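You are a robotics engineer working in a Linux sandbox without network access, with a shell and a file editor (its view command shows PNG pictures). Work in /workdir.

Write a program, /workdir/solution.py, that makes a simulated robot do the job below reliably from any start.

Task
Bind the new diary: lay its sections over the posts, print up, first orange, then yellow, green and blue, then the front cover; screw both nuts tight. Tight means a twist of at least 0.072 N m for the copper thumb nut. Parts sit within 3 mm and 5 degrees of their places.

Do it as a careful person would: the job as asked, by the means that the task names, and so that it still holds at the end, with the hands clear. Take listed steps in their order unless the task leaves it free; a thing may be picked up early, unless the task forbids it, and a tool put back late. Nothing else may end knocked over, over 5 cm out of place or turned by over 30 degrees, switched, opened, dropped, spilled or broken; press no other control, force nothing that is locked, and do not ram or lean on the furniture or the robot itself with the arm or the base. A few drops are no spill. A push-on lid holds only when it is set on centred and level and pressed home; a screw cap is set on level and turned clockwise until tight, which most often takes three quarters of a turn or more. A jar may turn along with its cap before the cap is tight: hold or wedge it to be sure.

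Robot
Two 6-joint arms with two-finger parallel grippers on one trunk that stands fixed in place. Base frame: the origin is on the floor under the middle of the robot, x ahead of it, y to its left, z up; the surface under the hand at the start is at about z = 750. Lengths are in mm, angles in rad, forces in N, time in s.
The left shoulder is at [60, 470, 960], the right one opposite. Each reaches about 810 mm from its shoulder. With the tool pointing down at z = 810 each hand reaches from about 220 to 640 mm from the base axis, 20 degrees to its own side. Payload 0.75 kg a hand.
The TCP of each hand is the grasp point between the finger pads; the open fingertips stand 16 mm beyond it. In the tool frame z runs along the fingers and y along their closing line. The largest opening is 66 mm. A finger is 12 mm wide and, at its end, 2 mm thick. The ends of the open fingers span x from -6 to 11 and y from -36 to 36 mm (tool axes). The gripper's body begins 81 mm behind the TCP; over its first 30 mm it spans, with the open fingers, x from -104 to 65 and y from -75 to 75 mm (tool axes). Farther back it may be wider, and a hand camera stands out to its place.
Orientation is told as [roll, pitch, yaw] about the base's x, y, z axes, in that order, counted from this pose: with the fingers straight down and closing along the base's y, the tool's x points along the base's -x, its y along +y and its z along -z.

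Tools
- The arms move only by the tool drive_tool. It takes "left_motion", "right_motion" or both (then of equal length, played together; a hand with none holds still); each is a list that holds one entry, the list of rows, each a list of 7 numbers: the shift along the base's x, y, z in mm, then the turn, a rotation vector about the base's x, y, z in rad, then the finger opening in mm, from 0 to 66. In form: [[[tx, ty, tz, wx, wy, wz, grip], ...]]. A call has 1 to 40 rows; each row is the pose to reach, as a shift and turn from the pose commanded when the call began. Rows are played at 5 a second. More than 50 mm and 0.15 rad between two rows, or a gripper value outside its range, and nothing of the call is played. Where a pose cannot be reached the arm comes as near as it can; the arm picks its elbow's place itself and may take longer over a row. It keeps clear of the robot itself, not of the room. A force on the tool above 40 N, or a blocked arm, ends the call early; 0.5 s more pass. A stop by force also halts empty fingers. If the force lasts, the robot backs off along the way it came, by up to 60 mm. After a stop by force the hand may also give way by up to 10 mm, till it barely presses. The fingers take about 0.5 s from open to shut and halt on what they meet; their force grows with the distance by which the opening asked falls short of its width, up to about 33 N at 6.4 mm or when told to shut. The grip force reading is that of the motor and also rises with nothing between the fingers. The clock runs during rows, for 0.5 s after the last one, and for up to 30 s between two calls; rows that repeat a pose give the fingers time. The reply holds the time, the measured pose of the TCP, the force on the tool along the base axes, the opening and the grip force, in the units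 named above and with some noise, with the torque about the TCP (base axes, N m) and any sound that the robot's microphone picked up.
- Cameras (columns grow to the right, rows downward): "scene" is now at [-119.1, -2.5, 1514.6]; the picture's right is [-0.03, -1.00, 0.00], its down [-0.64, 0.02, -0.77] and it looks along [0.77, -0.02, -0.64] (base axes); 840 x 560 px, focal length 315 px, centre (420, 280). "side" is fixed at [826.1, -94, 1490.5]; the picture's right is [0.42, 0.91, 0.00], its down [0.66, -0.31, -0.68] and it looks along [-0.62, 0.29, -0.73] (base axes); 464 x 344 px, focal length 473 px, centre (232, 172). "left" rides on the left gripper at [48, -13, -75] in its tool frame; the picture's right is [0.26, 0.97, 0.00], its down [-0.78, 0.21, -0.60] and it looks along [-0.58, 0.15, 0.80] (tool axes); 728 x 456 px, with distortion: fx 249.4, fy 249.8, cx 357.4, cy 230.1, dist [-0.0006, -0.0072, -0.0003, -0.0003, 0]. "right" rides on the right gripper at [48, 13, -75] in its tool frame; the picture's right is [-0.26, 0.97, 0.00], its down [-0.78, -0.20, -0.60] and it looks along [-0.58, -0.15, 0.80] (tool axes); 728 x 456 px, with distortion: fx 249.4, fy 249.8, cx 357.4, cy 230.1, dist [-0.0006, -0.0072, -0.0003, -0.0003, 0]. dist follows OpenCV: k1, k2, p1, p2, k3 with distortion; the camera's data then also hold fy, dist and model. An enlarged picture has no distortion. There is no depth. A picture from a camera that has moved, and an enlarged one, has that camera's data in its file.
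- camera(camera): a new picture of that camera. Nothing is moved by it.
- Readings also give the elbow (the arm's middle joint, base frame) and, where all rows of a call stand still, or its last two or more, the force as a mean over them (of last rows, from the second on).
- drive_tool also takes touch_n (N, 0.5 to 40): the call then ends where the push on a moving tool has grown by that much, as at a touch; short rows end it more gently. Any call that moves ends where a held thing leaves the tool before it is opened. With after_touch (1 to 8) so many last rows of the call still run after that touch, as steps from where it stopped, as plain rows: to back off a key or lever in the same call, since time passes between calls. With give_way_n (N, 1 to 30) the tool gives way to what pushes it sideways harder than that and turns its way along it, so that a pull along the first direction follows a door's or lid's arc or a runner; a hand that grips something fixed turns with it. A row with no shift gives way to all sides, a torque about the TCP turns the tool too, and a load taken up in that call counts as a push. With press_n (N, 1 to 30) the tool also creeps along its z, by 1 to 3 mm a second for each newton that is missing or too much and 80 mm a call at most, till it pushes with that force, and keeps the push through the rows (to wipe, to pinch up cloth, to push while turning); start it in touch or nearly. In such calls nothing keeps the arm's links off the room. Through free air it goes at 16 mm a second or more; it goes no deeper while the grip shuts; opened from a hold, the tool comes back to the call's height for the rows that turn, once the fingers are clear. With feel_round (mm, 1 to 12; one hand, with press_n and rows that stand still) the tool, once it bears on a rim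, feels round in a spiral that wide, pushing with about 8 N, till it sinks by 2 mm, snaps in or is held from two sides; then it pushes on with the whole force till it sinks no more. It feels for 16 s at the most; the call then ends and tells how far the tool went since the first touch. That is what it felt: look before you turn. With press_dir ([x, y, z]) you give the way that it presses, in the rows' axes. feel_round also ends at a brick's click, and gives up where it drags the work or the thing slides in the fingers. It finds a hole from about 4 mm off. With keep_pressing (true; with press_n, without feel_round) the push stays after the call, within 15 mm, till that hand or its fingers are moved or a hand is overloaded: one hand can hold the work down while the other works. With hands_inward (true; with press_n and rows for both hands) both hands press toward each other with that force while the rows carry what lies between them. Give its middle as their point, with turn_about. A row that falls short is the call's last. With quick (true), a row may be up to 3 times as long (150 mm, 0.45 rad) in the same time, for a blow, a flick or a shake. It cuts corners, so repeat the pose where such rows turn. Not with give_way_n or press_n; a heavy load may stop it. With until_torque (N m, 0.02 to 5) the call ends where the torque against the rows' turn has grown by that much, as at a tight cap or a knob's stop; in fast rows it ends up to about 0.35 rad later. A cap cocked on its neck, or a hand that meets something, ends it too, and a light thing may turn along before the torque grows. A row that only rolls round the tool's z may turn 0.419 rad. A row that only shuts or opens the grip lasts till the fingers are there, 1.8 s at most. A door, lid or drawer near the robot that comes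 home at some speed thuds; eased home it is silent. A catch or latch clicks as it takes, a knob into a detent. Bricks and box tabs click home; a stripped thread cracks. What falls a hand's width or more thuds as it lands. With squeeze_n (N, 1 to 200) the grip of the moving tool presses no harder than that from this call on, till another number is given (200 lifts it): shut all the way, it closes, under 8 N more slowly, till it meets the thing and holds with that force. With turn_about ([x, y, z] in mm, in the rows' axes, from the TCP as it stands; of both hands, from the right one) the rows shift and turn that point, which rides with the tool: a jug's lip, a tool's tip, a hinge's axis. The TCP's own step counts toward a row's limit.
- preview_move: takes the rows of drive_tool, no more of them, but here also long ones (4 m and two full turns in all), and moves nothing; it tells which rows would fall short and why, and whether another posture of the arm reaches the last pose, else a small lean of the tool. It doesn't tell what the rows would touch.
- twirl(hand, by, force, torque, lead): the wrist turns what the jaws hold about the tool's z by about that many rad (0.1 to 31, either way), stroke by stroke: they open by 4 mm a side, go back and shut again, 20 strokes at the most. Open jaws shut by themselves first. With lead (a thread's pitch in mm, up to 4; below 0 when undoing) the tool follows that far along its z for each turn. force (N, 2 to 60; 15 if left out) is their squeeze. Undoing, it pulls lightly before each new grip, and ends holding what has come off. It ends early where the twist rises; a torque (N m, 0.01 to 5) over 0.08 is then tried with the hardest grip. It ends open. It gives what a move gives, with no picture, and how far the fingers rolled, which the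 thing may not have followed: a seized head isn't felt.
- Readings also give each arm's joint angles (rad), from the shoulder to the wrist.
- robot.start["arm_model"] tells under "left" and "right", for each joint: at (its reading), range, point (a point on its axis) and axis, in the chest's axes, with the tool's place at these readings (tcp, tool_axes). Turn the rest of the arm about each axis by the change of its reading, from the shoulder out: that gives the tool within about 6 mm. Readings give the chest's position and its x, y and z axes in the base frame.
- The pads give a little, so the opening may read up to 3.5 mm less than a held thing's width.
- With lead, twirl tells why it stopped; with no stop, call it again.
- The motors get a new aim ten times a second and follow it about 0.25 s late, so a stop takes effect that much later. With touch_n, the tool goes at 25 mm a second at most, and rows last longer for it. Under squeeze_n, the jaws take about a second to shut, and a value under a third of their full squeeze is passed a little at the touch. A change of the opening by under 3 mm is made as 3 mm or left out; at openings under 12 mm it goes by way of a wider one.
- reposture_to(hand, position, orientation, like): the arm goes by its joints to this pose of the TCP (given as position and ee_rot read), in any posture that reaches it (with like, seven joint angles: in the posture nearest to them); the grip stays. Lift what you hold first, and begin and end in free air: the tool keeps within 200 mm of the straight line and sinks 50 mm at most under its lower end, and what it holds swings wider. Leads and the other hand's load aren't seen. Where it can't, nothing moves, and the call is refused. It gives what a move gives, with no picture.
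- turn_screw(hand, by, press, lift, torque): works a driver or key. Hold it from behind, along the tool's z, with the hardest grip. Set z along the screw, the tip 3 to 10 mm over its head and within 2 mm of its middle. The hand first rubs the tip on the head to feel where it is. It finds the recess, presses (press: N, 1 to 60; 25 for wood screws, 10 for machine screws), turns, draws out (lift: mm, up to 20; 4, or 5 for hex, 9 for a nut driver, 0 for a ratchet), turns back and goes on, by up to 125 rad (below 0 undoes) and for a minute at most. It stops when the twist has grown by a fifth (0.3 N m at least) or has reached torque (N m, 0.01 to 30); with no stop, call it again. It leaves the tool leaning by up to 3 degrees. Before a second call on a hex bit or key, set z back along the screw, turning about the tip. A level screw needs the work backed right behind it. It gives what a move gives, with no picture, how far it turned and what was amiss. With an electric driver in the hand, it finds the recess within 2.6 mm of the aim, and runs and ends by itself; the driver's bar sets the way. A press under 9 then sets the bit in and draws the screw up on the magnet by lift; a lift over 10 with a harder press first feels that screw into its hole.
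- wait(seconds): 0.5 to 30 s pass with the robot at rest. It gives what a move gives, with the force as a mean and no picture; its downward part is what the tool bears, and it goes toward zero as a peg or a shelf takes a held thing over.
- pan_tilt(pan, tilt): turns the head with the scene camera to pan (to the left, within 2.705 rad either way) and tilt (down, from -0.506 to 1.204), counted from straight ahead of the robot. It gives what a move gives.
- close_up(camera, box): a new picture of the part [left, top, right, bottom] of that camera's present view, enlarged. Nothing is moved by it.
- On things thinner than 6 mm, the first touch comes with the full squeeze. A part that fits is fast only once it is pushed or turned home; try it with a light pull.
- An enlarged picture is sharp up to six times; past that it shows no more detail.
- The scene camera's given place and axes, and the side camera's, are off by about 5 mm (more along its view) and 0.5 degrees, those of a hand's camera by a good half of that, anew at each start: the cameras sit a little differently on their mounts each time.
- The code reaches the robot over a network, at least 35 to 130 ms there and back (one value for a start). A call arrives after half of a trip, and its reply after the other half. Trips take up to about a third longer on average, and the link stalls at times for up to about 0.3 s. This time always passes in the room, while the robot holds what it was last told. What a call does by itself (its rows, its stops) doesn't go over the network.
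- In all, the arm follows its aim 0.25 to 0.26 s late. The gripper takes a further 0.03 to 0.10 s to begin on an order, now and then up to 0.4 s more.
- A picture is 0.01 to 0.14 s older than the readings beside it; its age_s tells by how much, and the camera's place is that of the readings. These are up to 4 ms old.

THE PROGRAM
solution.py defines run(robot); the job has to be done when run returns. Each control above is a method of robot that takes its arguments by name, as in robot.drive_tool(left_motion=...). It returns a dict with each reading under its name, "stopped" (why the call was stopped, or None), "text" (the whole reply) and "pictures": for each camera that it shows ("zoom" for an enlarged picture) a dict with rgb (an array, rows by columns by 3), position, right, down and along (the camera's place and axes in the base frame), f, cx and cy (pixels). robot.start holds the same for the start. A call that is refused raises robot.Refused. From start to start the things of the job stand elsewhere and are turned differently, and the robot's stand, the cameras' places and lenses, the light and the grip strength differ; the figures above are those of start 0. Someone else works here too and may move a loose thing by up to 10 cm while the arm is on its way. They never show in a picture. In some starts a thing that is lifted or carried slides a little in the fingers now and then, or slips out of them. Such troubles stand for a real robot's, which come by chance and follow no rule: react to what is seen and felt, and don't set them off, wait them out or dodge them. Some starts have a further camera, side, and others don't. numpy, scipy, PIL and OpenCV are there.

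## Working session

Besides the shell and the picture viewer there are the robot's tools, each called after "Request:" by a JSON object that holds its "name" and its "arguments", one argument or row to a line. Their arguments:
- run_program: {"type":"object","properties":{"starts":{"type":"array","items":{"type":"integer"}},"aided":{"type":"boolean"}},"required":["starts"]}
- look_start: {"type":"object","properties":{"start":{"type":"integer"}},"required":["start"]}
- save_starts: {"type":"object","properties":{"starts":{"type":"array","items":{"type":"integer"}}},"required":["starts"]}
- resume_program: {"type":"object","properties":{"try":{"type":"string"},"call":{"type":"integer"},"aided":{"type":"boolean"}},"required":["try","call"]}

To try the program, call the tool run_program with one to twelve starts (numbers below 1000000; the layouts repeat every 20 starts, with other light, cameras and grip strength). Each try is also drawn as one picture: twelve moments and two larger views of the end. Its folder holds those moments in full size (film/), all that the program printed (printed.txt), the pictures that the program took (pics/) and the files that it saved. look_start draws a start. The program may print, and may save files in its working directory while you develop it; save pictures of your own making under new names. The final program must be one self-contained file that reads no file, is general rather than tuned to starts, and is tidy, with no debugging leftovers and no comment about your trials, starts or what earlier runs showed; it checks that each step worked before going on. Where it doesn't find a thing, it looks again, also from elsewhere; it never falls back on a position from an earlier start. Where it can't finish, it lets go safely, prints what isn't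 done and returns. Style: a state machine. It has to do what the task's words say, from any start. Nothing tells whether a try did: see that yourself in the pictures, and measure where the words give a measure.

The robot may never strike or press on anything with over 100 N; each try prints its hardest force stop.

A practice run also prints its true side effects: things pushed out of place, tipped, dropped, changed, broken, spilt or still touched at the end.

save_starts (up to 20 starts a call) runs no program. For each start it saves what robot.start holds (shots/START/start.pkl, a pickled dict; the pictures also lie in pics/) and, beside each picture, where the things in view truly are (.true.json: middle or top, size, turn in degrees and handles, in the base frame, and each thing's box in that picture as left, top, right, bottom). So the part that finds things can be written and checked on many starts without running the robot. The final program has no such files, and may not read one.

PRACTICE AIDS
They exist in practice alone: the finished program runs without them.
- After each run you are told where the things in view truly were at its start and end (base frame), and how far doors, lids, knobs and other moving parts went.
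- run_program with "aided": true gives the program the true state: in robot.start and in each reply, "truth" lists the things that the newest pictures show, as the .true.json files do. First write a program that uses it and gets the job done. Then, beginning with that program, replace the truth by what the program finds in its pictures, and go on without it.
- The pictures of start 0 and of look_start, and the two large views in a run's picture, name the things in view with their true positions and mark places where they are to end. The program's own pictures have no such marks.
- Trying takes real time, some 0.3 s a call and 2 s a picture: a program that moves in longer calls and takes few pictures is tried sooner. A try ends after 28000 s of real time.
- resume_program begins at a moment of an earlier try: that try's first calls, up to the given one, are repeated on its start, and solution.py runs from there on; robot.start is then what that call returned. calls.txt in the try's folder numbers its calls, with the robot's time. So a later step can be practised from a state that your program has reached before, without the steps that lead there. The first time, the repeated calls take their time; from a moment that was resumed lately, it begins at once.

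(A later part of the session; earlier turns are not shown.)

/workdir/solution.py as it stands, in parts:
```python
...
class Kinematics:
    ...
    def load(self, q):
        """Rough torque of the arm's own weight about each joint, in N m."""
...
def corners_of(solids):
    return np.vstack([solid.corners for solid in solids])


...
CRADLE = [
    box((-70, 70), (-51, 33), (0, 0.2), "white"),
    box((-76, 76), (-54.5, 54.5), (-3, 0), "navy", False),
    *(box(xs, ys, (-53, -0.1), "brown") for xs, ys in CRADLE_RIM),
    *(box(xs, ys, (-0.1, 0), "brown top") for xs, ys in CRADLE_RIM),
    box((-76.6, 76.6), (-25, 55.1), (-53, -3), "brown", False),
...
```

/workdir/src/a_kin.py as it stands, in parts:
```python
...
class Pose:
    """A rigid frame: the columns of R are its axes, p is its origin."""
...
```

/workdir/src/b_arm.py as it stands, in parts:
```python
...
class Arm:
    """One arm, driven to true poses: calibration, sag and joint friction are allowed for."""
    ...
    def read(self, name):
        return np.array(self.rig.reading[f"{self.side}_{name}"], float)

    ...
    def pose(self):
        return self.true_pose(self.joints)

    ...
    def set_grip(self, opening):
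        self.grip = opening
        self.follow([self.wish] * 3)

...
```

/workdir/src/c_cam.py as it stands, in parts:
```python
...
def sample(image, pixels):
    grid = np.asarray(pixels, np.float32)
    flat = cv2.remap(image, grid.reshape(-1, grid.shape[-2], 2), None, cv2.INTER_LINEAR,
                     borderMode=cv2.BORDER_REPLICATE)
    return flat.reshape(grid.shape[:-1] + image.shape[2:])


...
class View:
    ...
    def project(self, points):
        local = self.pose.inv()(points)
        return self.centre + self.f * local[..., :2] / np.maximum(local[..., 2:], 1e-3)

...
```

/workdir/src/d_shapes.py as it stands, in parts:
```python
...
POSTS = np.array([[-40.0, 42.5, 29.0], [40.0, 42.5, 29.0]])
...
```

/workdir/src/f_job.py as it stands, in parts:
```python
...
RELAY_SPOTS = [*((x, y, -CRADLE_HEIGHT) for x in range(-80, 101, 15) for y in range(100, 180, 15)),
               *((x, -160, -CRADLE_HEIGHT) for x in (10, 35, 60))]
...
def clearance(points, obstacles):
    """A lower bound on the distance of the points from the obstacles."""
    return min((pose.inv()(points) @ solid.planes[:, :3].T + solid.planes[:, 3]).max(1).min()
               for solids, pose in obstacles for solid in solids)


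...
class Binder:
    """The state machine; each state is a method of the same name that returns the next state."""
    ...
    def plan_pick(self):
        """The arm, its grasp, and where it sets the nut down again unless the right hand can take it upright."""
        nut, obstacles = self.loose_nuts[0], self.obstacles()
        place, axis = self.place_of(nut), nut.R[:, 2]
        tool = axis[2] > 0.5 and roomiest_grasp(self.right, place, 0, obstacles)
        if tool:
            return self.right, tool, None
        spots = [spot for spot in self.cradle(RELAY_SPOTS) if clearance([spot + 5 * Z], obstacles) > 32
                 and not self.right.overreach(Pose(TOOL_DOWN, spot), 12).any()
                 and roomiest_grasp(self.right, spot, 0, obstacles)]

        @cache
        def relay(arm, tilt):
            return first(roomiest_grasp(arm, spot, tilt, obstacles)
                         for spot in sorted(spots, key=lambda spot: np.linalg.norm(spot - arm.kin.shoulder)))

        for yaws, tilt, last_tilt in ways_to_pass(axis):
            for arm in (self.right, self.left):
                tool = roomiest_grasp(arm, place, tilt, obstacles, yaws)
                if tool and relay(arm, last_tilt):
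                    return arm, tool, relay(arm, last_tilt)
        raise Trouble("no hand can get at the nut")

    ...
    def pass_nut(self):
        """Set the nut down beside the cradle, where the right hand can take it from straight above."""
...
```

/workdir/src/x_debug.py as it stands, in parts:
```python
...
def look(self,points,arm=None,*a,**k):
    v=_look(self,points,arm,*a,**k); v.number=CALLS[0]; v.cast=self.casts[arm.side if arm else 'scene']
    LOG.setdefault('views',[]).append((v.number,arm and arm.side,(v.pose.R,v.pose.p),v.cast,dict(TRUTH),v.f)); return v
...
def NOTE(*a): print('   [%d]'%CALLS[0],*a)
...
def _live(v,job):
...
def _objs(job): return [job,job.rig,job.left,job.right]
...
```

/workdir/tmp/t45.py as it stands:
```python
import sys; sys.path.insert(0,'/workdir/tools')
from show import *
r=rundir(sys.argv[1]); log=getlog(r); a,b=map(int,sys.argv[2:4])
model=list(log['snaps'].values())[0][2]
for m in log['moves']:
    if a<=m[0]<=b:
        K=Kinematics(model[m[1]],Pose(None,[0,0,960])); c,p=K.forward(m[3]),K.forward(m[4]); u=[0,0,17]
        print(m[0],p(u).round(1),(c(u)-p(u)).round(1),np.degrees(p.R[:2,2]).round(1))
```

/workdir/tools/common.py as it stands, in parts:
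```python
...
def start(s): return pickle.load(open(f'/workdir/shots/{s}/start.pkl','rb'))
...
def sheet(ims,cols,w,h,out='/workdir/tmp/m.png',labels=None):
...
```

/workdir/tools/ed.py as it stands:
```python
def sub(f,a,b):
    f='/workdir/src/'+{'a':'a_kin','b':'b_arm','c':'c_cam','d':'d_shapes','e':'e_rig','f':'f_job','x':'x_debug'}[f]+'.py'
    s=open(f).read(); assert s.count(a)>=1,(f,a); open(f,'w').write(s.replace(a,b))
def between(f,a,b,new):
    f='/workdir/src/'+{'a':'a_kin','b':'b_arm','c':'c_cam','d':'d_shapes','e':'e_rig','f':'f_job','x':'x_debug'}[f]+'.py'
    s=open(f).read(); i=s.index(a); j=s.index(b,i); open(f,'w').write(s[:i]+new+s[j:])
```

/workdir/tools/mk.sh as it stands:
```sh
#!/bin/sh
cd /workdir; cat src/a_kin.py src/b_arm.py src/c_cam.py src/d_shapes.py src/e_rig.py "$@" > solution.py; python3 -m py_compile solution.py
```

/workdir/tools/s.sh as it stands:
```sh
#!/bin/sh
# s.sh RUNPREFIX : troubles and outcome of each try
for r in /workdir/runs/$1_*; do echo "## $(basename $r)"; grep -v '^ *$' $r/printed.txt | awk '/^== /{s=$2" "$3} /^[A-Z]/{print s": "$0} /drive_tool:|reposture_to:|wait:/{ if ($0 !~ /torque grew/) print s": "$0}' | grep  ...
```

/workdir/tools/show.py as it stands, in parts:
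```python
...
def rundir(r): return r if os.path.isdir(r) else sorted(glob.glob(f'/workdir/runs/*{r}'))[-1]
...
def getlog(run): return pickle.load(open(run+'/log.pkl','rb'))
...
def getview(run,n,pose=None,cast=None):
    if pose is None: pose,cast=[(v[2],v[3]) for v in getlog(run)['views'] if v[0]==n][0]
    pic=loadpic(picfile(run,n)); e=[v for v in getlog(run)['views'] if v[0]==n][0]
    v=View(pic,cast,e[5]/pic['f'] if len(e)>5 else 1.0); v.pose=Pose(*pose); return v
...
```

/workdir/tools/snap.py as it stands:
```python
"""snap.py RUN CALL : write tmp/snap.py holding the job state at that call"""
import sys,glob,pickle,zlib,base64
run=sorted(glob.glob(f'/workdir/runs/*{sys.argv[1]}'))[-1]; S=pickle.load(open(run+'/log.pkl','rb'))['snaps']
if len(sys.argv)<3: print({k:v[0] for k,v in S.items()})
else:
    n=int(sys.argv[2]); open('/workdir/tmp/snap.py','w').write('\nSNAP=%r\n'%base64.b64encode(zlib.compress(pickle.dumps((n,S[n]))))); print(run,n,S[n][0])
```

Request:
{"name": "run_program", "arguments": {
  "starts": [424,425,427,428,429,430,431,432]
}}

```text
start 424: the program ran to its end; ended at 1793 s after 924 calls; force stops 0; side effects: none; picture: runs/057_start424/film.png
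truly, at the start (base frame, mm): orange diary section middle [386.0, 109.0, 810.0], turned -87.0 degrees; yellow diary section middle [379.0, 223.0, 810.0], turned -87.0 degrees; green diary section middle [388.0, 71.0, 810.0], turned -87.0 degrees; blue diary section middle [381.0, 185.0, 810.0], turned -87.0 degrees; front cover middle [383.0, 147.0, 812.0], turned 93.0 degrees; copper thumb nut middle [423.0, 17.0, 755.0], turned 22.0 degrees; copper thumb nut middle [474.0, 22.0, 755.0], turned -98.0 degrees; back cover middle [405.0, -97.0, 816.0], turned -90.0 degrees; binding cradle middle [405.0, -96.0, 776.0], turned -90.0 degrees; letter sorter middle [383.0, 147.0, 770.0], turned -87.0 degrees; red travel brush middle [377.0, 448.0, 811.0], turned -90.0 degrees; blue travel brush middle [433.0, 448.0, 811.0], turned -90.0 degrees; swatch card middle [582.0, -25.0, 750.0], turned -79.0 degrees; ink pad lid middle [584.0, 200.0, 765.0], turned to -0.0 degrees (shut 0.0, open 175.0); january card middle [574.0, -155.0, 750.0], turned -98.0 degrees
truly, at the end (base frame, mm): orange diary section middle [406.0, -97.0, 805.0], turned -90.0 degrees; yellow diary section middle [406.0, -98.0, 810.0], turned -91.0 degrees; green diary section middle [406.0, -97.0, 815.0], turned -90.0 degrees; blue diary section middle [406.0, -97.0, 820.0], turned -90.0 degrees; front cover middle [405.0, -100.0, 824.0], turned -90.0 degrees; copper thumb nut middle [445.0, -57.0, 831.0], turned -75.0 degrees; copper thumb nut middle [365.0, -57.0, 831.0], turned 150.0 degrees; red travel brush middle [377.0, 448.0, 811.0], turned -90.0 degrees; blue travel brush middle [433.0, 448.0, 811.0], turned -90.0 degrees; brush holder middle [405.0, 448.0, 753.0], turned -90.0 degrees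; mixing dish middle [385.0, 553.0, 748.0], turned -90.0 degrees; water pot lid middle [520.0, 438.0, 745.0], turned -90.0 degrees; steel water pot middle [520.0, 513.0, 757.0], turned -90.0 degrees; pencil middle [555.0, -370.0, 754.0], turned -87.0 degrees; letter sorter middle [383.0, 148.0, 770.0], turned -87.0 degrees; water pot lid middle [595.0, 438.0, 745.0], turned -90.0 degrees
truly, parts that move: ink pad lid turns from 0 (shut) to 175 (open) degrees: -0 at the start, -0 to -0 on the way, -0 at the end; paint tin lid turns from 0 (shut) to 115 (open) degrees: -0 at the start, -0 to -0 on the way, -0 at the end

start 425: the program ran to its end; ended at 2112 s after 1085 calls; force stops 0; side effects: bind nut1 on the floor; picture: runs/057_start425/film.png
truly, at the start (base frame, mm): orange diary section middle [455.0, 172.0, 810.0], turned -90.0 degrees; yellow diary section middle [455.0, 286.0, 810.0], turned -90.0 degrees; green diary section middle [455.0, 134.0, 810.0], turned -90.0 degrees; blue diary section middle [455.0, 248.0, 810.0], turned -90.0 degrees; front cover middle [455.0, 210.0, 812.0], turned 90.0 degrees; copper thumb nut middle [348.0, 286.0, 755.0], turned 15.0 degrees; copper thumb nut middle [570.0, 218.0, 755.0], turned 26.0 degrees; back cover middle [455.0, -47.0, 816.0], turned -90.0 degrees; binding cradle middle [455.0, -46.0, 776.0], turned -90.0 degrees; letter sorter middle [455.0, 210.0, 770.0], turned -90.0 degrees; january card middle [624.0, -105.0, 750.0], turned -98.0 degrees; red travel brush middle [427.0, 498.0, 811.0], turned -90.0 degrees; swatch card middle [632.0, 25.0, 750.0], turned -79.0 degrees; blue travel brush middle [483.0, 498.0, 811.0], turned -90.0 degrees
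truly, at the end (base frame, mm): orange diary section middle [443.0, -65.0, 805.0], turned -95.0 degrees; yellow diary section middle [443.0, -64.0, 810.0], turned -95.0 degrees; green diary section middle [443.0, -65.0, 815.0], turned -94.0 degrees; blue diary section middle [443.0, -65.0, 820.0], turned -94.0 degrees; front cover middle [442.0, -67.0, 824.0], turned -94.0 degrees; copper thumb nut middle [486.0, -28.0, 831.0], turned 176.0 degrees; copper thumb nut middle [908.0, 15.0, 5.0], turned 20.0 degrees; red travel brush middle [427.0, 498.0, 811.0], turned -90.0 degrees; blue travel brush middle [483.0, 498.0, 811.0], turned -90.0 degrees; brush holder middle [455.0, 498.0, 753.0], turned -90.0 degrees; mixing dish middle [435.0, 603.0, 748.0], turned -90.0 degrees; letter sorter middle [455.0, 210.0, 770.0], turned -90.0 degrees; water pot lid middle [570.0, 488.0, 745.0], turned -90.0 degrees; steel water pot middle [570.0, 563.0, 757.0], turned -90.0 degrees
truly, parts that move: ink pad lid turns from 0 (shut) to 175 (open) degrees: -0 at the start, -0 to -0 on the way, -0 at the end; paint tin lid turns from 0 (shut) to 115 (open) degrees: -0 at the start, -0 to -0 on the way, -0 at the end

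start 427: the program ran to its end; ended at 1445 s after 747 calls; force stops 0; side effects: none; picture: runs/057_start427/film.png
truly, at the start (base frame, mm): orange diary section middle [347.0, 78.0, 810.0], turned -96.0 degrees; yellow diary section middle [360.0, 191.0, 810.0], turned -96.0 degrees; green diary section middle [343.0, 40.0, 810.0], turned -96.0 degrees; blue diary section middle [356.0, 154.0, 810.0], turned -96.0 degrees; front cover middle [351.0, 116.0, 812.0], turned 84.0 degrees; copper thumb nut middle [339.0, -22.0, 755.0], turned -77.0 degrees; copper thumb nut middle [271.0, -9.0, 755.0], turned -98.0 degrees; back cover middle [355.0, -147.0, 816.0], turned -90.0 degrees; letter sorter middle [351.0, 116.0, 770.0], turned -96.0 degrees; binding cradle middle [355.0, -146.0, 776.0], turned -90.0 degrees; red travel brush middle [327.0, 398.0, 811.0], turned -90.0 degrees; blue travel brush middle [383.0, 398.0, 811.0], turned -90.0 degrees; ink pad lid middle [534.0, 150.0, 765.0], turned to -0.0 degrees (shut 0.0, open 175.0); ink pad middle [535.0, 150.0, 756.0], turned -90.0 degrees; brush holder middle [355.0, 398.0, 753.0], turned -90.0 degrees; water pot lid middle [470.0, 388.0, 745.0], turned -90.0 degrees
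truly, at the end (base frame, mm): orange diary section middle [356.0, -145.0, 805.0], turned -90.0 degrees; yellow diary section middle [356.0, -145.0, 810.0], turned -90.0 degrees; green diary section middle [355.0, -145.0, 815.0], turned -90.0 degrees; blue diary section middle [355.0, -145.0, 820.0], turned -90.0 degrees; front cover middle [355.0, -147.0, 824.0], turned -89.0 degrees; copper thumb nut middle [315.0, -105.0, 831.0], turned -153.0 degrees; copper thumb nut middle [395.0, -105.0, 831.0], turned 29.0 degrees; red travel brush middle [327.0, 398.0, 811.0], turned -90.0 degrees; blue travel brush middle [383.0, 398.0, 811.0], turned -90.0 degrees; brush holder middle [355.0, 398.0, 753.0], turned -90.0 degrees; mixing dish middle [335.0, 503.0, 748.0], turned -90.0 degrees; steel water pot middle [470.0, 463.0, 757.0], turned -90.0 degrees; water pot lid middle [470.0, 388.0, 745.0], turned -90.0 degrees; pencil middle [505.0, -420.0, 754.0], turned -87.0 degrees; back cover middle [355.0, -147.0, 816.0], turned -90.0 degrees; steel water pot middle [545.0, 463.0, 757.0], turned -90.0 degrees
truly, parts that move: ink pad lid turns from 0 (shut) to 175 (open) degrees: -0 at the start, -0 to -0 on the way, -0 at the end; paint tin lid turns from 0 (shut) to 115 (open) degrees: -0 at the start, -0 to -0 on the way, -0 at the end

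start 428: the program ran to its end; ended at 1656 s after 815 calls; force stops 0; side effects: none; picture: runs/057_start428/film.png
truly, at the start (base frame, mm): orange diary section middle [378.0, 185.0, 810.0], turned -96.0 degrees; yellow diary section middle [389.0, 298.0, 810.0], turned -96.0 degrees; green diary section middle [374.0, 147.0, 810.0], turned -96.0 degrees; blue diary section middle [385.0, 261.0, 810.0], turned -96.0 degrees; front cover middle [382.0, 223.0, 812.0], turned 84.0 degrees; copper thumb nut middle [408.0, 93.0, 755.0], turned -39.0 degrees; copper thumb nut middle [468.0, 67.0, 755.0], turned 26.0 degrees; back cover middle [355.0, -47.0, 816.0], turned -90.0 degrees; binding cradle middle [355.0, -46.0, 776.0], turned -90.0 degrees; letter sorter middle [382.0, 223.0, 770.0], turned -96.0 degrees; red travel brush middle [327.0, 498.0, 811.0], turned -90.0 degrees; blue travel brush middle [383.0, 498.0, 811.0], turned -90.0 degrees; ink pad lid middle [534.0, 250.0, 765.0], turned to -0.0 degrees (shut 0.0, open 175.0); ink pad middle [535.0, 250.0, 756.0], turned -90.0 degrees; swatch card middle [532.0, 25.0, 750.0], turned -79.0 degrees; rubber stamp middle [560.0, 140.0, 781.0], turned -59.0 degrees
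truly, at the end (base frame, mm): orange diary section middle [357.0, -48.0, 805.0], turned -90.0 degrees; yellow diary section middle [356.0, -48.0, 810.0], turned -90.0 degrees; green diary section middle [356.0, -48.0, 815.0], turned -90.0 degrees; blue diary section middle [357.0, -48.0, 820.0], turned -90.0 degrees; front cover middle [356.0, -50.0, 824.0], turned -90.0 degrees; copper thumb nut middle [396.0, -7.0, 831.0], turned 35.0 degrees; copper thumb nut middle [316.0, -7.0, 831.0], turned -73.0 degrees; red travel brush middle [327.0, 498.0, 811.0], turned -90.0 degrees; blue travel brush middle [383.0, 498.0, 811.0], turned -90.0 degrees; brush holder middle [355.0, 498.0, 753.0], turned -90.0 degrees; mixing dish middle [335.0, 603.0, 748.0], turned -90.0 degrees; water pot lid middle [470.0, 488.0, 745.0], turned -90.0 degrees; letter sorter middle [381.0, 224.0, 770.0], turned -97.0 degrees; steel water pot middle [470.0, 563.0, 757.0], turned -90.0 degrees; pencil middle [505.0, -320.0, 754.0], turned -87.0 degrees; water pot lid middle [545.0, 488.0, 745.0], turned -90.0 degrees
truly, parts that move: ink pad lid turns from 0 (shut) to 175 (open) degrees: -0 at the start, -0 to -0 on the way, -0 at the end; paint tin lid turns from 0 (shut) to 115 (open) degrees: -0 at the start, -0 to -0 on the way, -0 at the end

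start 429: the program ran to its end; ended at 1559 s after 807 calls; force stops 0; side effects: none; picture: runs/057_start429/film.png
truly, at the start (base frame, mm): orange diary section middle [406.0, 71.0, 810.0], turned -93.0 degrees; yellow diary section middle [411.0, 185.0, 810.0], turned -93.0 degrees; green diary section middle [404.0, 33.0, 810.0], turned -93.0 degrees; blue diary section middle [409.0, 147.0, 810.0], turned -93.0 degrees; front cover middle [407.0, 109.0, 812.0], turned 87.0 degrees; copper thumb nut middle [287.0, -124.0, 755.0], turned -159.0 degrees; copper thumb nut middle [538.0, 35.0, 755.0], turned 110.0 degrees; back cover middle [405.0, -147.0, 816.0], turned -90.0 degrees; binding cradle middle [405.0, -146.0, 776.0], turned -90.0 degrees; letter sorter middle [407.0, 109.0, 770.0], turned -93.0 degrees; red travel brush middle [377.0, 398.0, 811.0], turned -90.0 degrees; swatch card middle [582.0, -75.0, 750.0], turned -79.0 degrees; january card middle [574.0, -205.0, 750.0], turned -98.0 degrees; blue travel brush middle [433.0, 398.0, 811.0], turned -90.0 degrees; rubber stamp middle [610.0, 40.0, 781.0], turned -59.0 degrees; brush holder middle [405.0, 398.0, 753.0], turned -90.0 degrees
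truly, at the end (base frame, mm): orange diary section middle [400.0, -152.0, 805.0], turned -88.0 degrees; yellow diary section middle [400.0, -152.0, 810.0], turned -88.0 degrees; green diary section middle [399.0, -152.0, 815.0], turned -88.0 degrees; blue diary section middle [399.0, -152.0, 820.0], turned -88.0 degrees; front cover middle [400.0, -154.0, 824.0], turned -87.0 degrees; copper thumb nut middle [438.0, -109.0, 831.0], turned 0.0 degrees; copper thumb nut middle [358.0, -113.0, 831.0], turned -22.0 degrees; red travel brush middle [377.0, 398.0, 811.0], turned -90.0 degrees; blue travel brush middle [433.0, 398.0, 811.0], turned -90.0 degrees; brush holder middle [405.0, 398.0, 753.0], turned -90.0 degrees; mixing dish middle [385.0, 503.0, 748.0], turned -90.0 degrees; steel water pot middle [520.0, 463.0, 757.0], turned -90.0 degrees; water pot lid middle [520.0, 388.0, 745.0], turned -90.0 degrees; back cover middle [400.0, -153.0, 816.0], turned -87.0 degrees; pencil middle [555.0, -420.0, 754.0], turned -87.0 degrees; binding cradle middle [400.0, -153.0, 776.0], turned -87.0 degrees
truly, parts that move: ink pad lid turns from 0 (shut) to 175 (open) degrees: -0 at the start, -0 to -0 on the way, -0 at the end; paint tin lid turns from 0 (shut) to 115 (open) degrees: -0 at the start, -0 to -0 on the way, -0 at the end

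start 430: the program ran to its end; ended at 1446 s after 734 calls; force stops 0; side effects: none; picture: runs/057_start430/film.png
truly, at the start (base frame, mm): orange diary section middle [324.0, 89.0, 810.0], turned -88.0 degrees; yellow diary section middle [319.0, 203.0, 810.0], turned -88.0 degrees; green diary section middle [325.0, 51.0, 810.0], turned -88.0 degrees; blue diary section middle [320.0, 165.0, 810.0], turned -88.0 degrees; front cover middle [322.0, 127.0, 812.0], turned 92.0 degrees; copper thumb nut middle [461.0, -18.0, 755.0], turned 153.0 degrees; copper thumb nut middle [276.0, -29.0, 755.0], turned 149.0 degrees; back cover middle [355.0, -147.0, 816.0], turned -90.0 degrees; binding cradle middle [355.0, -146.0, 776.0], turned -90.0 degrees; letter sorter middle [322.0, 127.0, 770.0], turned -88.0 degrees; red travel brush middle [327.0, 398.0, 811.0], turned -90.0 degrees; blue travel brush middle [383.0, 398.0, 811.0], turned -90.0 degrees; ink pad lid middle [534.0, 150.0, 765.0], turned to -0.0 degrees (shut 0.0, open 175.0); brush holder middle [355.0, 398.0, 753.0], turned -90.0 degrees; ink pad middle [535.0, 150.0, 756.0], turned -90.0 degrees; swatch card middle [532.0, -75.0, 750.0], turned -79.0 degrees
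truly, at the end (base frame, mm): orange diary section middle [352.0, -154.0, 805.0], turned -90.0 degrees; yellow diary section middle [352.0, -154.0, 810.0], turned -90.0 degrees; green diary section middle [352.0, -154.0, 815.0], turned -90.0 degrees; blue diary section middle [352.0, -154.0, 820.0], turned -89.0 degrees; front cover middle [352.0, -156.0, 824.0], turned -89.0 degrees; copper thumb nut middle [312.0, -114.0, 831.0], turned -63.0 degrees; copper thumb nut middle [392.0, -114.0, 831.0], turned 42.0 degrees; red travel brush middle [327.0, 398.0, 811.0], turned -90.0 degrees; blue travel brush middle [383.0, 398.0, 811.0], turned -90.0 degrees; brush holder middle [355.0, 398.0, 753.0], turned -90.0 degrees; mixing dish middle [335.0, 503.0, 748.0], turned -90.0 degrees; steel water pot middle [470.0, 463.0, 757.0], turned -90.0 degrees; water pot lid middle [470.0, 388.0, 745.0], turned -90.0 degrees; pencil middle [505.0, -420.0, 754.0], turned -87.0 degrees; back cover middle [352.0, -156.0, 816.0], turned -90.0 degrees; steel water pot middle [545.0, 463.0, 757.0], turned -90.0 degrees
truly, parts that move: ink pad lid turns from 0 (shut) to 175 (open) degrees: -0 at the start, -0 to -0 on the way, -0 at the end; paint tin lid turns from 0 (shut) to 115 (open) degrees: -0 at the start, -0 to -0 on the way, -0 at the end

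start 431: the program ran to its end; ended at 1567 s after 779 calls; force stops 0; side effects: none; picture: runs/057_start431/film.png
truly, at the start (base frame, mm): orange diary section middle [312.0, 67.0, 810.0], turned -92.0 degrees; yellow diary section middle [316.0, 181.0, 810.0], turned -92.0 degrees; green diary section middle [311.0, 29.0, 810.0], turned -92.0 degrees; blue diary section middle [315.0, 143.0, 810.0], turned -92.0 degrees; front cover middle [314.0, 105.0, 812.0], turned 88.0 degrees; copper thumb nut middle [321.0, -34.0, 755.0], turned -41.0 degrees; copper thumb nut middle [250.0, -42.0, 755.0], turned 155.0 degrees; back cover middle [305.0, -147.0, 816.0], turned -90.0 degrees; binding cradle middle [305.0, -146.0, 776.0], turned -90.0 degrees; swatch card middle [482.0, -75.0, 750.0], turned -79.0 degrees; january card middle [474.0, -205.0, 750.0], turned -98.0 degrees; letter sorter middle [314.0, 105.0, 770.0], turned -92.0 degrees; rubber stamp middle [510.0, 40.0, 781.0], turned -59.0 degrees; red travel brush middle [277.0, 398.0, 811.0], turned -90.0 degrees; ink pad lid middle [484.0, 150.0, 765.0], turned to -0.0 degrees (shut 0.0, open 175.0); blue travel brush middle [333.0, 398.0, 811.0], turned -90.0 degrees
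truly, at the end (base frame, mm): orange diary section middle [303.0, -155.0, 805.0], turned -91.0 degrees; yellow diary section middle [303.0, -155.0, 810.0], turned -91.0 degrees; green diary section middle [303.0, -155.0, 815.0], turned -91.0 degrees; blue diary section middle [303.0, -155.0, 820.0], turned -91.0 degrees; front cover middle [304.0, -157.0, 824.0], turned -91.0 degrees; copper thumb nut middle [264.0, -114.0, 831.0], turned -167.0 degrees; copper thumb nut middle [344.0, -116.0, 831.0], turned 62.0 degrees; red travel brush middle [277.0, 398.0, 811.0], turned -90.0 degrees; blue travel brush middle [333.0, 398.0, 811.0], turned -90.0 degrees; brush holder middle [305.0, 398.0, 753.0], turned -90.0 degrees; mixing dish middle [285.0, 503.0, 748.0], turned -90.0 degrees; steel water pot middle [420.0, 463.0, 757.0], turned -90.0 degrees; water pot lid middle [420.0, 388.0, 745.0], turned -90.0 degrees; pencil middle [455.0, -420.0, 754.0], turned -87.0 degrees; steel water pot middle [495.0, 463.0, 757.0], turned -90.0 degrees; water pot lid middle [495.0, 388.0, 745.0], turned -90.0 degrees
truly, parts that move: ink pad lid turns from 0 (shut) to 175 (open) degrees: -0 at the start, -0 to -0 on the way, -0 at the end; paint tin lid turns from 0 (shut) to 115 (open) degrees: -0 at the start, -0 to -0 on the way, -0 at the end

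start 432: the program ran to its end; ended at 1474 s after 726 calls; force stops 0; side effects: none; picture: runs/057_start432/film.png
truly, at the start (base frame, mm): orange diary section middle [374.0, 134.0, 810.0], turned -98.0 degrees; yellow diary section middle [391.0, 247.0, 810.0], turned -98.0 degrees; green diary section middle [369.0, 97.0, 810.0], turned -98.0 degrees; blue diary section middle [385.0, 209.0, 810.0], turned -98.0 degrees; front cover middle [380.0, 172.0, 812.0], turned 82.0 degrees; copper thumb nut middle [248.0, 35.0, 755.0], turned 158.0 degrees; copper thumb nut middle [377.0, 11.0, 755.0], turned -179.0 degrees; back cover middle [355.0, -97.0, 816.0], turned -90.0 degrees; binding cradle middle [355.0, -96.0, 776.0], turned -90.0 degrees; letter sorter middle [380.0, 172.0, 770.0], turned -98.0 degrees; ink pad lid middle [534.0, 200.0, 765.0], turned to -0.0 degrees (shut 0.0, open 175.0); red travel brush middle [327.0, 448.0, 811.0], turned -90.0 degrees; ink pad middle [535.0, 200.0, 756.0], turned -90.0 degrees; blue travel brush middle [383.0, 448.0, 811.0], turned -90.0 degrees; rubber stamp middle [560.0, 90.0, 781.0], turned -59.0 degrees; january card middle [524.0, -155.0, 750.0], turned -98.0 degrees
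truly, at the end (base frame, mm): orange diary section middle [350.0, -108.0, 805.0], turned -93.0 degrees; yellow diary section middle [351.0, -108.0, 810.0], turned -93.0 degrees; green diary section middle [350.0, -108.0, 815.0], turned -93.0 degrees; blue diary section middle [351.0, -108.0, 820.0], turned -93.0 degrees; front cover middle [350.0, -110.0, 824.0], turned -92.0 degrees; copper thumb nut middle [393.0, -70.0, 831.0], turned 169.0 degrees; copper thumb nut middle [313.0, -66.0, 831.0], turned 45.0 degrees; red travel brush middle [327.0, 448.0, 811.0], turned -90.0 degrees; blue travel brush middle [383.0, 448.0, 811.0], turned -90.0 degrees; brush holder middle [355.0, 448.0, 753.0], turned -90.0 degrees; mixing dish middle [335.0, 553.0, 748.0], turned -90.0 degrees; water pot lid middle [470.0, 438.0, 745.0], turned -90.0 degrees; steel water pot middle [470.0, 513.0, 757.0], turned -90.0 degrees; pencil middle [505.0, -370.0, 754.0], turned -87.0 degrees; letter sorter middle [380.0, 172.0, 770.0], turned -98.0 degrees; water pot lid middle [545.0, 438.0, 745.0], turned -90.0 degrees
truly, parts that move: ink pad lid turns from 0 (shut) to 175 (open) degrees: -0 at the start, -0 to -0 on the way, -0 at the end; paint tin lid turns from 0 (shut) to 115 (open) degrees: -0 at the start, -0 to -0 on the way, -0 at the end
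```

```bash
cd /workdir && tools/s.sh 057; cat > tools/d.sh <<'EOF'
#!/bin/sh
for r in /workdir/runs/$1_*; do echo $(basename $r) $(grep -E '\] (drift|held) ' $r/printed.txt | tr -d ']' | awk '{if($2=="held")printf "h%s ",$(NF-1); else printf "d%s/%s ",$3,$5}'); done
EOF
chmod +x tools/d.sh; tools/d.sh 057
```

```text
## 057_start424
[432] pick_nut: PICK_NUT: the nut is not where it was expected
[918] finish: The diary is bound; the nuts bear 0.15 and 0.15 N m.
## 057_start425
[630] pass_nut:    [651] drive_tool: ['heard: thud'] None
[653] pick_nut: PICK_NUT: the nut is not where it was expected
[688] pick_nut: PICK_NUT: the nut is not where it was expected
[721] pick_nut: PICK_NUT: the nut is not where it was expected
[756] pick_nut: PICK_NUT: the nut is not where it was expected
[789] pick_nut: PICK_NUT: the nut is not where it was expected
[824] pick_nut: PICK_NUT: the nut is not where it was expected
[861] pick_nut: PICK_NUT: the nut is not where it was expected
[894] pick_nut: PICK_NUT: the nut is not where it was expected
[927] pick_nut: PICK_NUT: the nut is not where it was expected
[960] pick_nut: PICK_NUT: the nut is not where it was expected
[995] pick_nut: PICK_NUT: the nut is not where it was expected
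## 057_start427
[741] finish: The diary is bound; the nuts bear 0.13 and 0.14 N m.
## 057_start428
[809] finish: The diary is bound; the nuts bear 0.17 and 0.15 N m.
## 057_start429
[801] finish: The diary is bound; the nuts bear 0.13 and 0.16 N m.
## 057_start430
[728] finish: The diary is bound; the nuts bear 0.19 and 0.13 N m.
## 057_start431
[773] finish: The diary is bound; the nuts bear 0.14 and 0.15 N m.
## 057_start432
[720] finish: The diary is bound; the nuts bear 0.22 and 0.16 N m.
057_start424 h19.1 h19.8 d0.25/-4.9 h15.1 h16.3 d0.5/-4.3
057_start425 h16.1 h18.9 d0.25/-3.3
057_start427 h16.8 h19. d0.0/-4.8 h16.9 h18.1 d0.75/-4.7
057_start428 h17.3 h18.7 d0.25/-3.4 h17.1 h17.3 d0.75/-4.0
057_start429 h16.7 h16.5 d0.25/-4.0 h18.8 h18.2 d0.5/-4.9
057_start430 h17.2 h18.6 d0.25/-5.3 h17.1 h18.5 d0.5/-4.8
057_start431 h16.8 h17.7 d0.25/-5.2 h16.5 h17.6 d0.5/-5.5
057_start432 h16.4 h17. d0.25/-5.6 h16. h17. d1.0/-5.1
```

```bash
cd /workdir && grep -nE '^== .*(pick|pass)_nut' runs/057_start425/printed.txt | head -6 | tr '\n' ' '; echo; grep -A12 -E '^== \[6[01][0-9]\] pick' runs/057_start425/printed.txt | cut -c1-150; grep -m1 -A8 -E '^== .* pick_nut' runs/057_start425/printed.txt | cut -c1-150; python3 tmp/t45.py 057_start425 631 653; ls runs/057_start425/film | head -20 | tr '\n' ' '
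```

```text
265:== [387] pick_nut t=785 271:== [405] pass_nut t=819 274:== [429] pick_nut t=860 357:== [612] pick_nut t=1215 363:== [630] pass_nut t=1248 367:== [653] pick_nut t=1287 
== [612] pick_nut t=1215
   [612] plan left [572.9 215.4 765.3] [ 0.  0. -1.] [324.6  44.1 765.3] nuts [[573.0, 215.0, 749.0]]
   fit180 sight_nut [615] q0.75 n33 d [ 0.7  0.5 -0. ] [-0. -0. -0.]
   [615] nut at [573.6 215.9 749.4] 
   [626] sink left [ 0.36 -0.55  8.77] calls 10 Fz 8.4
   [628] grasp left 18.8 33.1
== [630] pass_nut t=1248
   [647] sink left [-0.31  0.48  7.68] calls 15 Fz 6.6
   [650] settle left [-0.01 -0.2  -0.3 ] calls 2 Fz 2.6
   [651] drive_tool: ['heard: thud'] None
== [653] pick_nut t=1287
   [653] plan right [323.1  44.3 765.3] [ 0.  0. -1.] None nuts [[323.0, 44.0, 749.0]]
   fit181 sight_nut [657] q0.00 n0 d [0. 0. 0.] [0. 0. 0.]
== [387] pick_nut t=785
   [387] plan left [350.9 285.5 765.3] [ 0.  0. -1.] [329.5  42.2 765.3] nuts [[351.0, 285.0, 749.0], [573.0, 215.0, 749.0]]
   fit162 sight_nut [390] q0.69 n33 d [-0.8 -0.8 -0. ] [ 0. -0. -0.]
   [390] nut at [350.2 284.7 749.4] 
   [401] sink left [ 1.11 -0.82  8.38] calls 10 Fz 14.9
   [403] grasp left 18.6 33.2
== [405] pass_nut t=819
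   [419] sink left [ 0.02 -0.58  7.56] calls 12 Fz 8.0
   [426] settle left [-0.63  0.29 -0.52] calls 6 Fz -6.2
631 [327.3  46.5 895.6] [-1.3 -3.5 20.3] [1.2 2.5]
632 [323.7  48.3 754.8] [ 2.  -4.9  5. ] [1.1 2.1]
633 [324.9  46.2 752.4] [ 6.  -7.7 10.8] [1.1 2.1]
634 [325.8  44.8 752.7] [ 6.8 -5.3  8.9] [1.2 2. ]
635 [325.9  45.3 752.5] [ 6.5 -2.5 13.9] [1.2 2. ]
636 [325.8  48.2 750.8] [ 5.7 -3.3 11.5] [1.  2.3]
637 [326.7  47.1 750.6] [ 4.7 -6.8  9.8] [1.  2.2]
638 [327.   46.7 750.5] [ 1.8 -7.9  8.9] [0.9 2.3]
639 [327.5  45.2 750. ] [-1.1 -5.5  7.6] [1.2 2. ]
640 [324.   49.3 747.9] [ 1.4 -9.3 18.5] [0.7 2.8]
641 [324.7  47.3 748.3] [ 2.3 -9.7 10.3] [0.9 2.4]
642 [325.5  44.9 748.7] [ 2.9 -7.3  8.3] [0.9 2.4]
643 [324.4  46.3 747.3] [ 4.4 -4.6 13.3] [0.8 2.5]
644 [324.9  46.3 747.3] [ 6.6 -3.8  7.2] [0.7 2.7]
645 [326.4  44.8 747.4] [ 6.3 -3.2  6.5] [0.8 2.5]
646 [325.5  46.4 747.2] [ 6.3 -2.8 14.5] [0.9 2.4]
647 [325.2  47.2 747.5] [ 5.4 -1.3  2.9] [0.8 2.5]
648 [325.3  46.9 747.4] [ 3.9 -6.8 13.9] [0.8 2.4]
649 [325.2  47.  750.4] [ 4.5 -7.8 17.9] [0.8 2.4]
650 [325.3  46.7 748.3] [ 3.2 -5.3  6.3] [0.8 2.4]
651 [325.2  46.7 747.6] [ 3.3 -5.3  7. ] [0.8 2.4]
652 [325.5  46.2 789.1] [ 5.8 -9.  22.1] [0.9 2.4]
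653 [325.5  46.7 893.9] [ 3.3 -5.6 23.2] [1.  2.3]
00_0s.png 01_62s.png 02_120s.png 03_190s.png 04_313s.png 05_494s.png 06_772s.png 07_956s.png 08_1186s.png 09_1466s.png 10_1807s.png 11_2112s.png 
```

```bash
cd /workdir && cat > tmp/n29.py <<'EOF'

def experiment(job):
    a=job.left
    def show(tag):
        job.rig.look(a.pose(job.held.p),a,35)
        NOTE(tag,'believed',(a.pose@job.held)(5.5*Z).round(1),[(t['centre'],t['tilt'],t['yaw'],t['foot_top_z']) for t in TRUTH['nuts']],a.gap,a.read('gripper_force'),a.read('wrist_force'))
    show('start')
    def release(arm,opening):
        show('before')
        for o in (14,18,22,26,opening):
            arm.set_grip(o); show('open %s'%o)
        raise KeyboardInterrupt
    Arm.release=release
    job.pass_nut()
EOF
python3 tools/snap.py 057_start425 630 && tools/mk.sh src/f_job.py src/x_debug.py tmp/snap.py tmp/n29.py
```

```text
/workdir/runs/057_start425 630 pass_nut
```

Request:
{"name": "resume_program", "arguments": {
  "try": "057_start425",
  "call": 630,
  "aided": true
}}

```text
start 425: the program ran to its end; ended at 1284 s after 29 calls; force stops 0; side effects: bind nut1 on the floor; bind cradle was pushed out of place; picture: runs/058_start425/film.png
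truly, at the start (base frame, mm): orange diary section middle [455.0, 172.0, 810.0], turned -90.0 degrees; yellow diary section middle [455.0, 286.0, 810.0], turned -90.0 degrees; green diary section middle [455.0, 134.0, 810.0], turned -90.0 degrees; blue diary section middle [455.0, 248.0, 810.0], turned -90.0 degrees; front cover middle [455.0, 210.0, 812.0], turned 90.0 degrees; copper thumb nut middle [348.0, 286.0, 755.0], turned 15.0 degrees; copper thumb nut middle [570.0, 218.0, 755.0], turned 26.0 degrees; back cover middle [455.0, -47.0, 816.0], turned -90.0 degrees; binding cradle middle [455.0, -46.0, 776.0], turned -90.0 degrees; letter sorter middle [455.0, 210.0, 770.0], turned -90.0 degrees; january card middle [624.0, -105.0, 750.0], turned -98.0 degrees; red travel brush middle [427.0, 498.0, 811.0], turned -90.0 degrees; swatch card middle [632.0, 25.0, 750.0], turned -79.0 degrees; blue travel brush middle [483.0, 498.0, 811.0], turned -90.0 degrees
truly, at the end (base frame, mm): orange diary section middle [400.0, -112.0, 805.0], turned -95.0 degrees; yellow diary section middle [401.0, -111.0, 810.0], turned -94.0 degrees; green diary section middle [400.0, -111.0, 815.0], turned -94.0 degrees; blue diary section middle [401.0, -112.0, 820.0], turned -94.0 degrees; front cover middle [399.0, -113.0, 824.0], turned -94.0 degrees; copper thumb nut middle [443.0, -74.0, 831.0], turned 177.0 degrees; copper thumb nut middle [555.0, -43.0, 5.0], turned -3.0 degrees; binding cradle middle [400.0, -112.0, 776.0], turned -94.0 degrees; back cover middle [400.0, -114.0, 816.0], turned -94.0 degrees; letter sorter middle [455.0, 210.0, 770.0], turned -90.0 degrees; swatch card middle [632.0, 25.0, 750.0], turned -79.0 degrees; january card middle [624.0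, -105.0, 750.0], turned -98.0 degrees; rubber stamp middle [660.0, 140.0, 781.0], turned -59.0 degrees; ink pad lid middle [634.0, 250.0, 765.0], turned to -0.0 degrees (shut 0.0, open 175.0); ink pad middle [635.0, 250.0, 756.0], turned -90.0 degrees
truly, parts that move: ink pad lid turns from 0 (shut) to 175 (open) degrees: -0 at the start, -0 to -0 on the way, -0 at the end; paint tin lid turns from 0 (shut) to 115 (open) degrees: -0 at the start, -0 to -0 on the way, -0 at the end; heat tool switch slides from 0 (shut) to 10 (open) mm: 0 at the start, 0 to 0 on the way, 0 at the end
```

```bash
cd /workdir && grep -v '^ *$' runs/058_*/printed.txt | cut -c1-220 | head -13; python3 - <<'EOF'
import sys; sys.path.insert(0,'/workdir/tools')
from show import *
r=rundir('058_start425'); sheet([getview(r,v[0]).rgb for v in getlog(r)['views']][:6],3,420,263)
EOF
```

```text
   [631] start believed [571.4 215.5 897.4] [([443.0, -74.0, 831.0], 0, 177.0, [826.0, 837.0]), ([568.0, 217.0, 899.0], 1, 25.0, [893.0, 904.0])] 18.8 32.7 [-11.5   5.9  -3.7]
== [631] pass_nut t=1248
   [644] sink left [ 0.91 -0.93  7.7 ] calls 11 Fz 8.4
   [648] settle left [-0.51  1.12  0.28] calls 3 Fz -0.2
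   [649] before believed [323.5  44.5 756.2] [([443.0, -74.0, 831.0], 0, 177.0, [826.0, 837.0]), ([321.0, 45.0, 757.0], 1, 25.0, [752.0, 763.0])] 18.8 33.2 [ 3.1 -4.  -0.2]
   [651] open 14 believed [323.4  44.5 756.1] [([443.0, -74.0, 831.0], 0, 177.0, [826.0, 837.0]), ([321.0, 45.0, 757.0], 1, 25.0, [752.0, 763.0])] 18.8 33.6 [ 0.  -1.2 -0.4]
   [653] open 18 believed [322.8  43.5 755.8] [([443.0, -74.0, 831.0], 0, 177.0, [826.0, 837.0]), ([321.0, 44.0, 757.0], 1, 25.0, [752.0, 763.0])] 19.4 6.8 [ 2.9 -3.8 -0.6]
   [654] drive_tool: ['heard: thud, thud'] None
   [655] open 22 believed [323.   44.7 755.6] [([443.0, -74.0, 831.0], 0, 177.0, [826.0, 837.0]), ([555.0, -43.0, 5.0], 0, -3.0, [0.0, 11.0])] 21.5 0.1 [-1.8  3.1  0.5]
   [657] open 26 believed [322.7  43.7 755.4] [([443.0, -74.0, 831.0], 0, 177.0, [826.0, 837.0]), ([555.0, -43.0, 5.0], 0, -3.0, [0.0, 11.0])] 26.4 0.1 [ 3.9 -4.8 -0.7]
   [659] open 34.0 believed [323.5  44.2 755.2] [([443.0, -74.0, 831.0], 0, 177.0, [826.0, 837.0]), ([555.0, -43.0, 5.0], 0, -3.0, [0.0, 11.0])] 33.6 0.0 [ 2.1 -2.2 -0.1]
CRASH Traceback (most recent call last):
  File "solution.py", line 2018, in run
```

View /workdir/tmp/m.png

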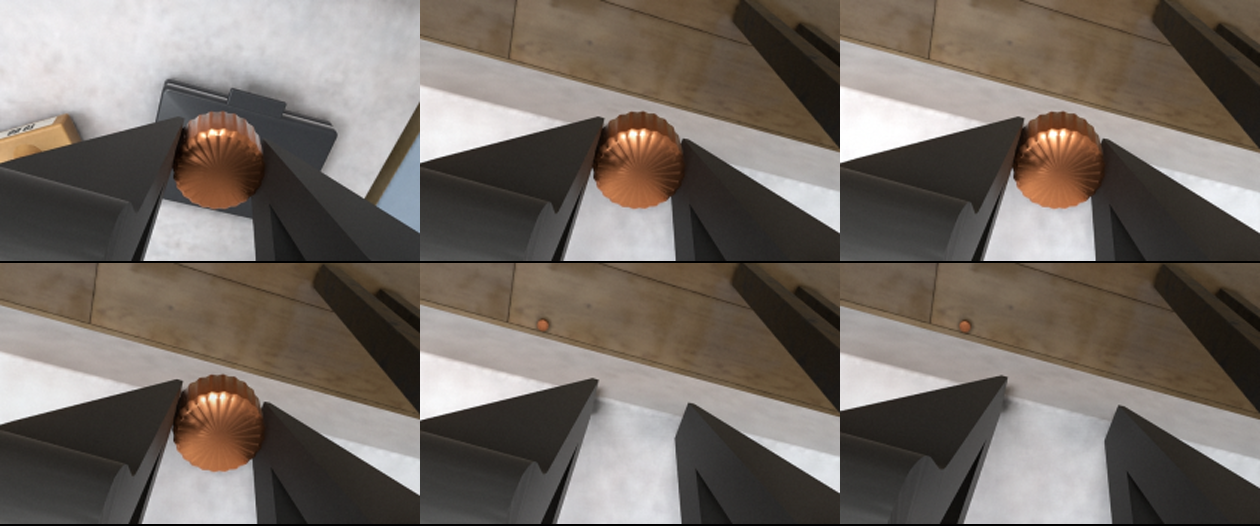

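```bash
cd /workdir && cat > tmp/e17.py <<'EOF'
from ed import *
sub('f','''        spots = [spot for spot in self.cradle(RELAY_SPOTS) if clearance([spot + 5 * Z], obstacles) > 32
''','''        brink = (self.cradle(corners_of(CRADLE)) - self.slid)[:, 0].min()    # the desk surely reaches this far
        spots = [spot for spot in self.cradle(RELAY_SPOTS)
                 if spot[0] > brink and clearance([spot + 5 * Z], obstacles) > 32
''')
EOF
PYTHONPATH=tools python3 tmp/e17.py; tools/mk.sh src/f_job.py src/x_debug.py; cat > tmp/t47.py <<'EOF'
import sys,glob,pickle,re; sys.path.insert(0,'/workdir')
import solution as S, numpy as np
from multiprocessing import Pool
class R: pass
def jobat(r,log,n):
    name,states,model=log['snaps'][n]; rob=R(); rob.start=pickle.load(open('/workdir/shots/0/start.pkl','rb')); rob.start['arm_model']=model
    job=S.Binder(rob)
    for o,d in zip(S._objs(job),states): o.__dict__.update(S._live(d,job))
    return job
def one(r):
    S.NOTE=lambda *a:None
    log=pickle.load(open(r+'/log.pkl','rb')); out=[]
    for n,(name,_,_) in log['snaps'].items():
        if name=='pick_nut':
            job=jobat(r,log,n)
            if job.failed: continue
            try:
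                a,t,rel=job.plan_pick()
                if rel: out.append('%s tilt%d dx%d %s'%(a.side[0],np.degrees(np.arccos(min(1,-t.R[2,2]))),rel.p[0]-job.cradle.p[0]+job.slid[0],rel.p[:2].round().astype(int)))
            except S.Trouble as e: out.append('FAIL')
    return 'L%d '%(int(r[-3:])%20)+' | '.join(out) if out else None
if __name__=='__main__':
    with Pool(2) as P:
        for o in P.map(one,sorted(glob.glob('/workdir/runs/049_*')+glob.glob('/workdir/runs/053_*')+glob.glob('/workdir/runs/057_start425'))):
            if o: print(o)
EOF
python3 tmp/t47.py
```

```text
multiprocessing.pool.RemoteTraceback: 
"""
Traceback (most recent call last):
  File "/workdir/tmp/t47.py", line 15, in one
    job=jobat(r,log,n)
  File "/workdir/tmp/t47.py", line 8, in jobat
    for o,d in zip(S._objs(job),states): o.__dict__.update(S._live(d,job))
                                                           ~~~~~~~^^^^^^^
  File "/workdir/solution.py", line 2000, in _live
    if isinstance(v,dict): return {_live(k,job):_live(x,job) for k,x in v.items()}
                                                ~~~~~^^^^^^^
  File "/workdir/solution.py", line 1999, in _live
    if isinstance(v,list): return [_live(x,job) for x in v]
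                                   ~~~~~^^^^^^^
  File "/workdir/solution.py", line 1996, in _live
    if v[0]=='State': return State[v[1]]
                             ~~~~~^^^^^^
KeyError: 'TRY_NUT'
"""

The above exception was the direct cause of the following exception:

Traceback (most recent call last):
  File "/workdir/tmp/t47.py", line 24, in <module>
    for o in P.map(one,sorted(glob.glob('/workdir/runs/049_*')+glob.glob('/workdir/runs/053_*')+glob.glob('/workdir/runs/057_start425'))):
             ~~~~~^^^^^^^^^^^^^^^^^^^^^^^^^^^^^^^^^^^^^^^^^^^^^^^^^^^^^^^^^^^^^^^^^^^^^^^^^^^^^^^^^^^^^^^^^^^^^^^^^^^^^^^^^^^^^^^^^^^^^^^
KeyError: 'TRY_NUT'
```

```bash
cd /workdir && sed -i "s/        if name=='pick_nut':/        if name=='pick_nut' and not _[0:0] and not log['snaps'][n][1][0]['failed']:/; s/and not _\[0:0\] //" tmp/t47.py && python3 tmp/t47.py 2>&1 | tail -14; grep -n "relay\|plan " runs/049_start405/printed.txt | cut -c1-140
```

```text
L0 l tilt0 dx-80 [324  31]
L3 l tilt4 dx-73 [331  35] | l tilt4 dx-73 [330  36]
L4 l tilt0 dx-79 [326  19] | l tilt8 dx-80 [325  19]
L5 l tilt0 dx-84 [371  12] | l tilt0 dx-84 [369  21]
L6 l tilt0 dx-81 [374  15] | l tilt0 dx-81 [372  14]
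L8 l tilt0 dx-79 [274  71] | l tilt0 dx-79 [274  72]
L9 l tilt15 dx-80 [325 -10]
L10 r tilt4 dx11 [ 364 -313]
L14 l tilt0 dx-80 [272  66]
L15 l tilt0 dx-80 [321  52]
L19 l tilt20 dx99 [454 -45] | l tilt15 dx99 [453 -46]
L5 l tilt0 dx-81 [374  11] | l tilt0 dx-81 [369  13]
271:   [374] plan left [348.  284.7 765.4] [ 0.  0. -1.] [325.7  41.8 765.4] nuts [[348.0, 285.0, 749.0], [570.0, 216.0, 749.0]]
279:   [409] plan right [326.4  40.5 765.4] [ 0.  0. -1.] None nuts [[326.0, 40.0, 749.0], [570.0, 216.0, 749.0]]
355:   [574] plan left [570.4 215.9 765.4] [ 0.  0. -1.] [324.1  36.2 765.4] nuts [[570.0, 216.0, 749.0]]
363:   [606] plan right [324.4  34.5 765.4] [ 0.  0. -1.] None nuts [[324.0, 34.0, 749.0]]
```

```bash
cd /workdir && cat > tmp/t48.py <<'EOF'
import sys,re; sys.path.insert(0,'/workdir/tools')
from show import *
from multiprocessing import Pool
def spec(view,c):
    a=np.arange(144)*np.pi/72; rings=np.arange(5,8,.5)[:,None,None]*np.c_[np.cos(a),np.sin(a),0*a]
    l=sample(view.light,view.project(np.reshape(c,(-1,1,1,3))+rings)).sum((1,3)); p=np.abs(np.fft.rfft(l))**2; return p/p[:,:1]
def one(r):
    log=getlog(r); out=[]
    cr=Pose(*log['snaps'][max(log['snaps'])][1][0]['cradle'][1:])
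    for m in re.finditer(r'coverview (\S+) (\d+)',open(r+'/printed.txt').read()):
        mid=int(m[1]); v=getview(r,int(m[2]))
        t=np.mgrid[mid-38:mid+39,-52:53,:1].reshape(3,-1).T+Z*33.5; d=np.linalg.norm((t[:,None]-POSTS)[...,:2],axis=2).min(1)
        p=np.vstack([spec(v,s) for s in np.array_split(cr(t),20)])
        band=p[:,23:26].sum(1); rest=np.c_[p[:,14:20],p[:,29:35]].sum(1)
        s=np.sqrt(band)-np.sqrt(rest)
        out.append('%.3f/%.3f'%(s[d<6].max(),s[d>13].max()))
    return r[-3:]+' '+'  '.join(out)
with Pool(2) as P:
    for o in P.map(one,sorted(glob.glob('/workdir/runs/057_*'))): print(o)
EOF
python3 tmp/t48.py
```

```text
424 0.067/0.016  0.071/0.009
425 -0.000/0.017  -0.004/0.008
427 0.056/0.017  0.043/0.012
428 0.039/0.017  0.056/0.019
429 0.036/0.016  0.049/0.015
430 0.037/0.015  0.032/0.014
431 0.044/0.015  0.028/0.015
432 0.055/0.019  0.066/0.024
```

```bash
cd /workdir && for k in 1.6 2.4; do sed "s/s=np.sqrt(band)-np.sqrt(rest)/s=np.sqrt(band)-$k*np.sqrt(rest)/" tmp/t48.py > tmp/t48b.py; echo $k $(python3 tmp/t48b.py); done;  sed "s/s=np.sqrt(band)-np.sqrt(rest)/s=np.sqrt(band)-np.sqrt(np.c_[p[:,8:20],p[:,29:41]].sum(1))/" tmp/t48.py > tmp/t48b.py; echo wide $(python3 tmp/t48b.py)
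```

```text
1.6 424 0.054/-0.001 0.062/-0.000 425 -0.002/-0.000 -0.009/-0.000 427 0.050/0.004 0.038/-0.000 428 0.032/0.002 0.048/0.001 429 0.029/0.004 0.040/0.000 430 0.030/-0.001 0.019/0.004 431 0.040/0.002 0.023/-0.000 432 0.042/-0.000 0.058/0.002
2.4 424 0.037/-0.003 0.052/-0.001 425 -0.003/-0.001 -0.015/-0.000 427 0.041/-0.002 0.031/-0.001 428 0.024/-0.001 0.036/-0.002 429 0.020/-0.001 0.029/-0.001 430 0.022/-0.003 0.009/0.001 431 0.035/-0.002 0.016/-0.002 432 0.028/-0.001 0.046/-0.001
wide 424 0.066/0.007 0.070/-0.002 425 -0.002/0.004 -0.032/-0.000 427 0.055/0.007 0.042/0.003 428 0.039/0.001 0.055/0.011 429 0.035/0.007 0.048/0.001 430 0.036/0.001 0.032/0.005 431 0.042/0.002 0.028/0.006 432 0.054/-0.000 0.065/0.017
```

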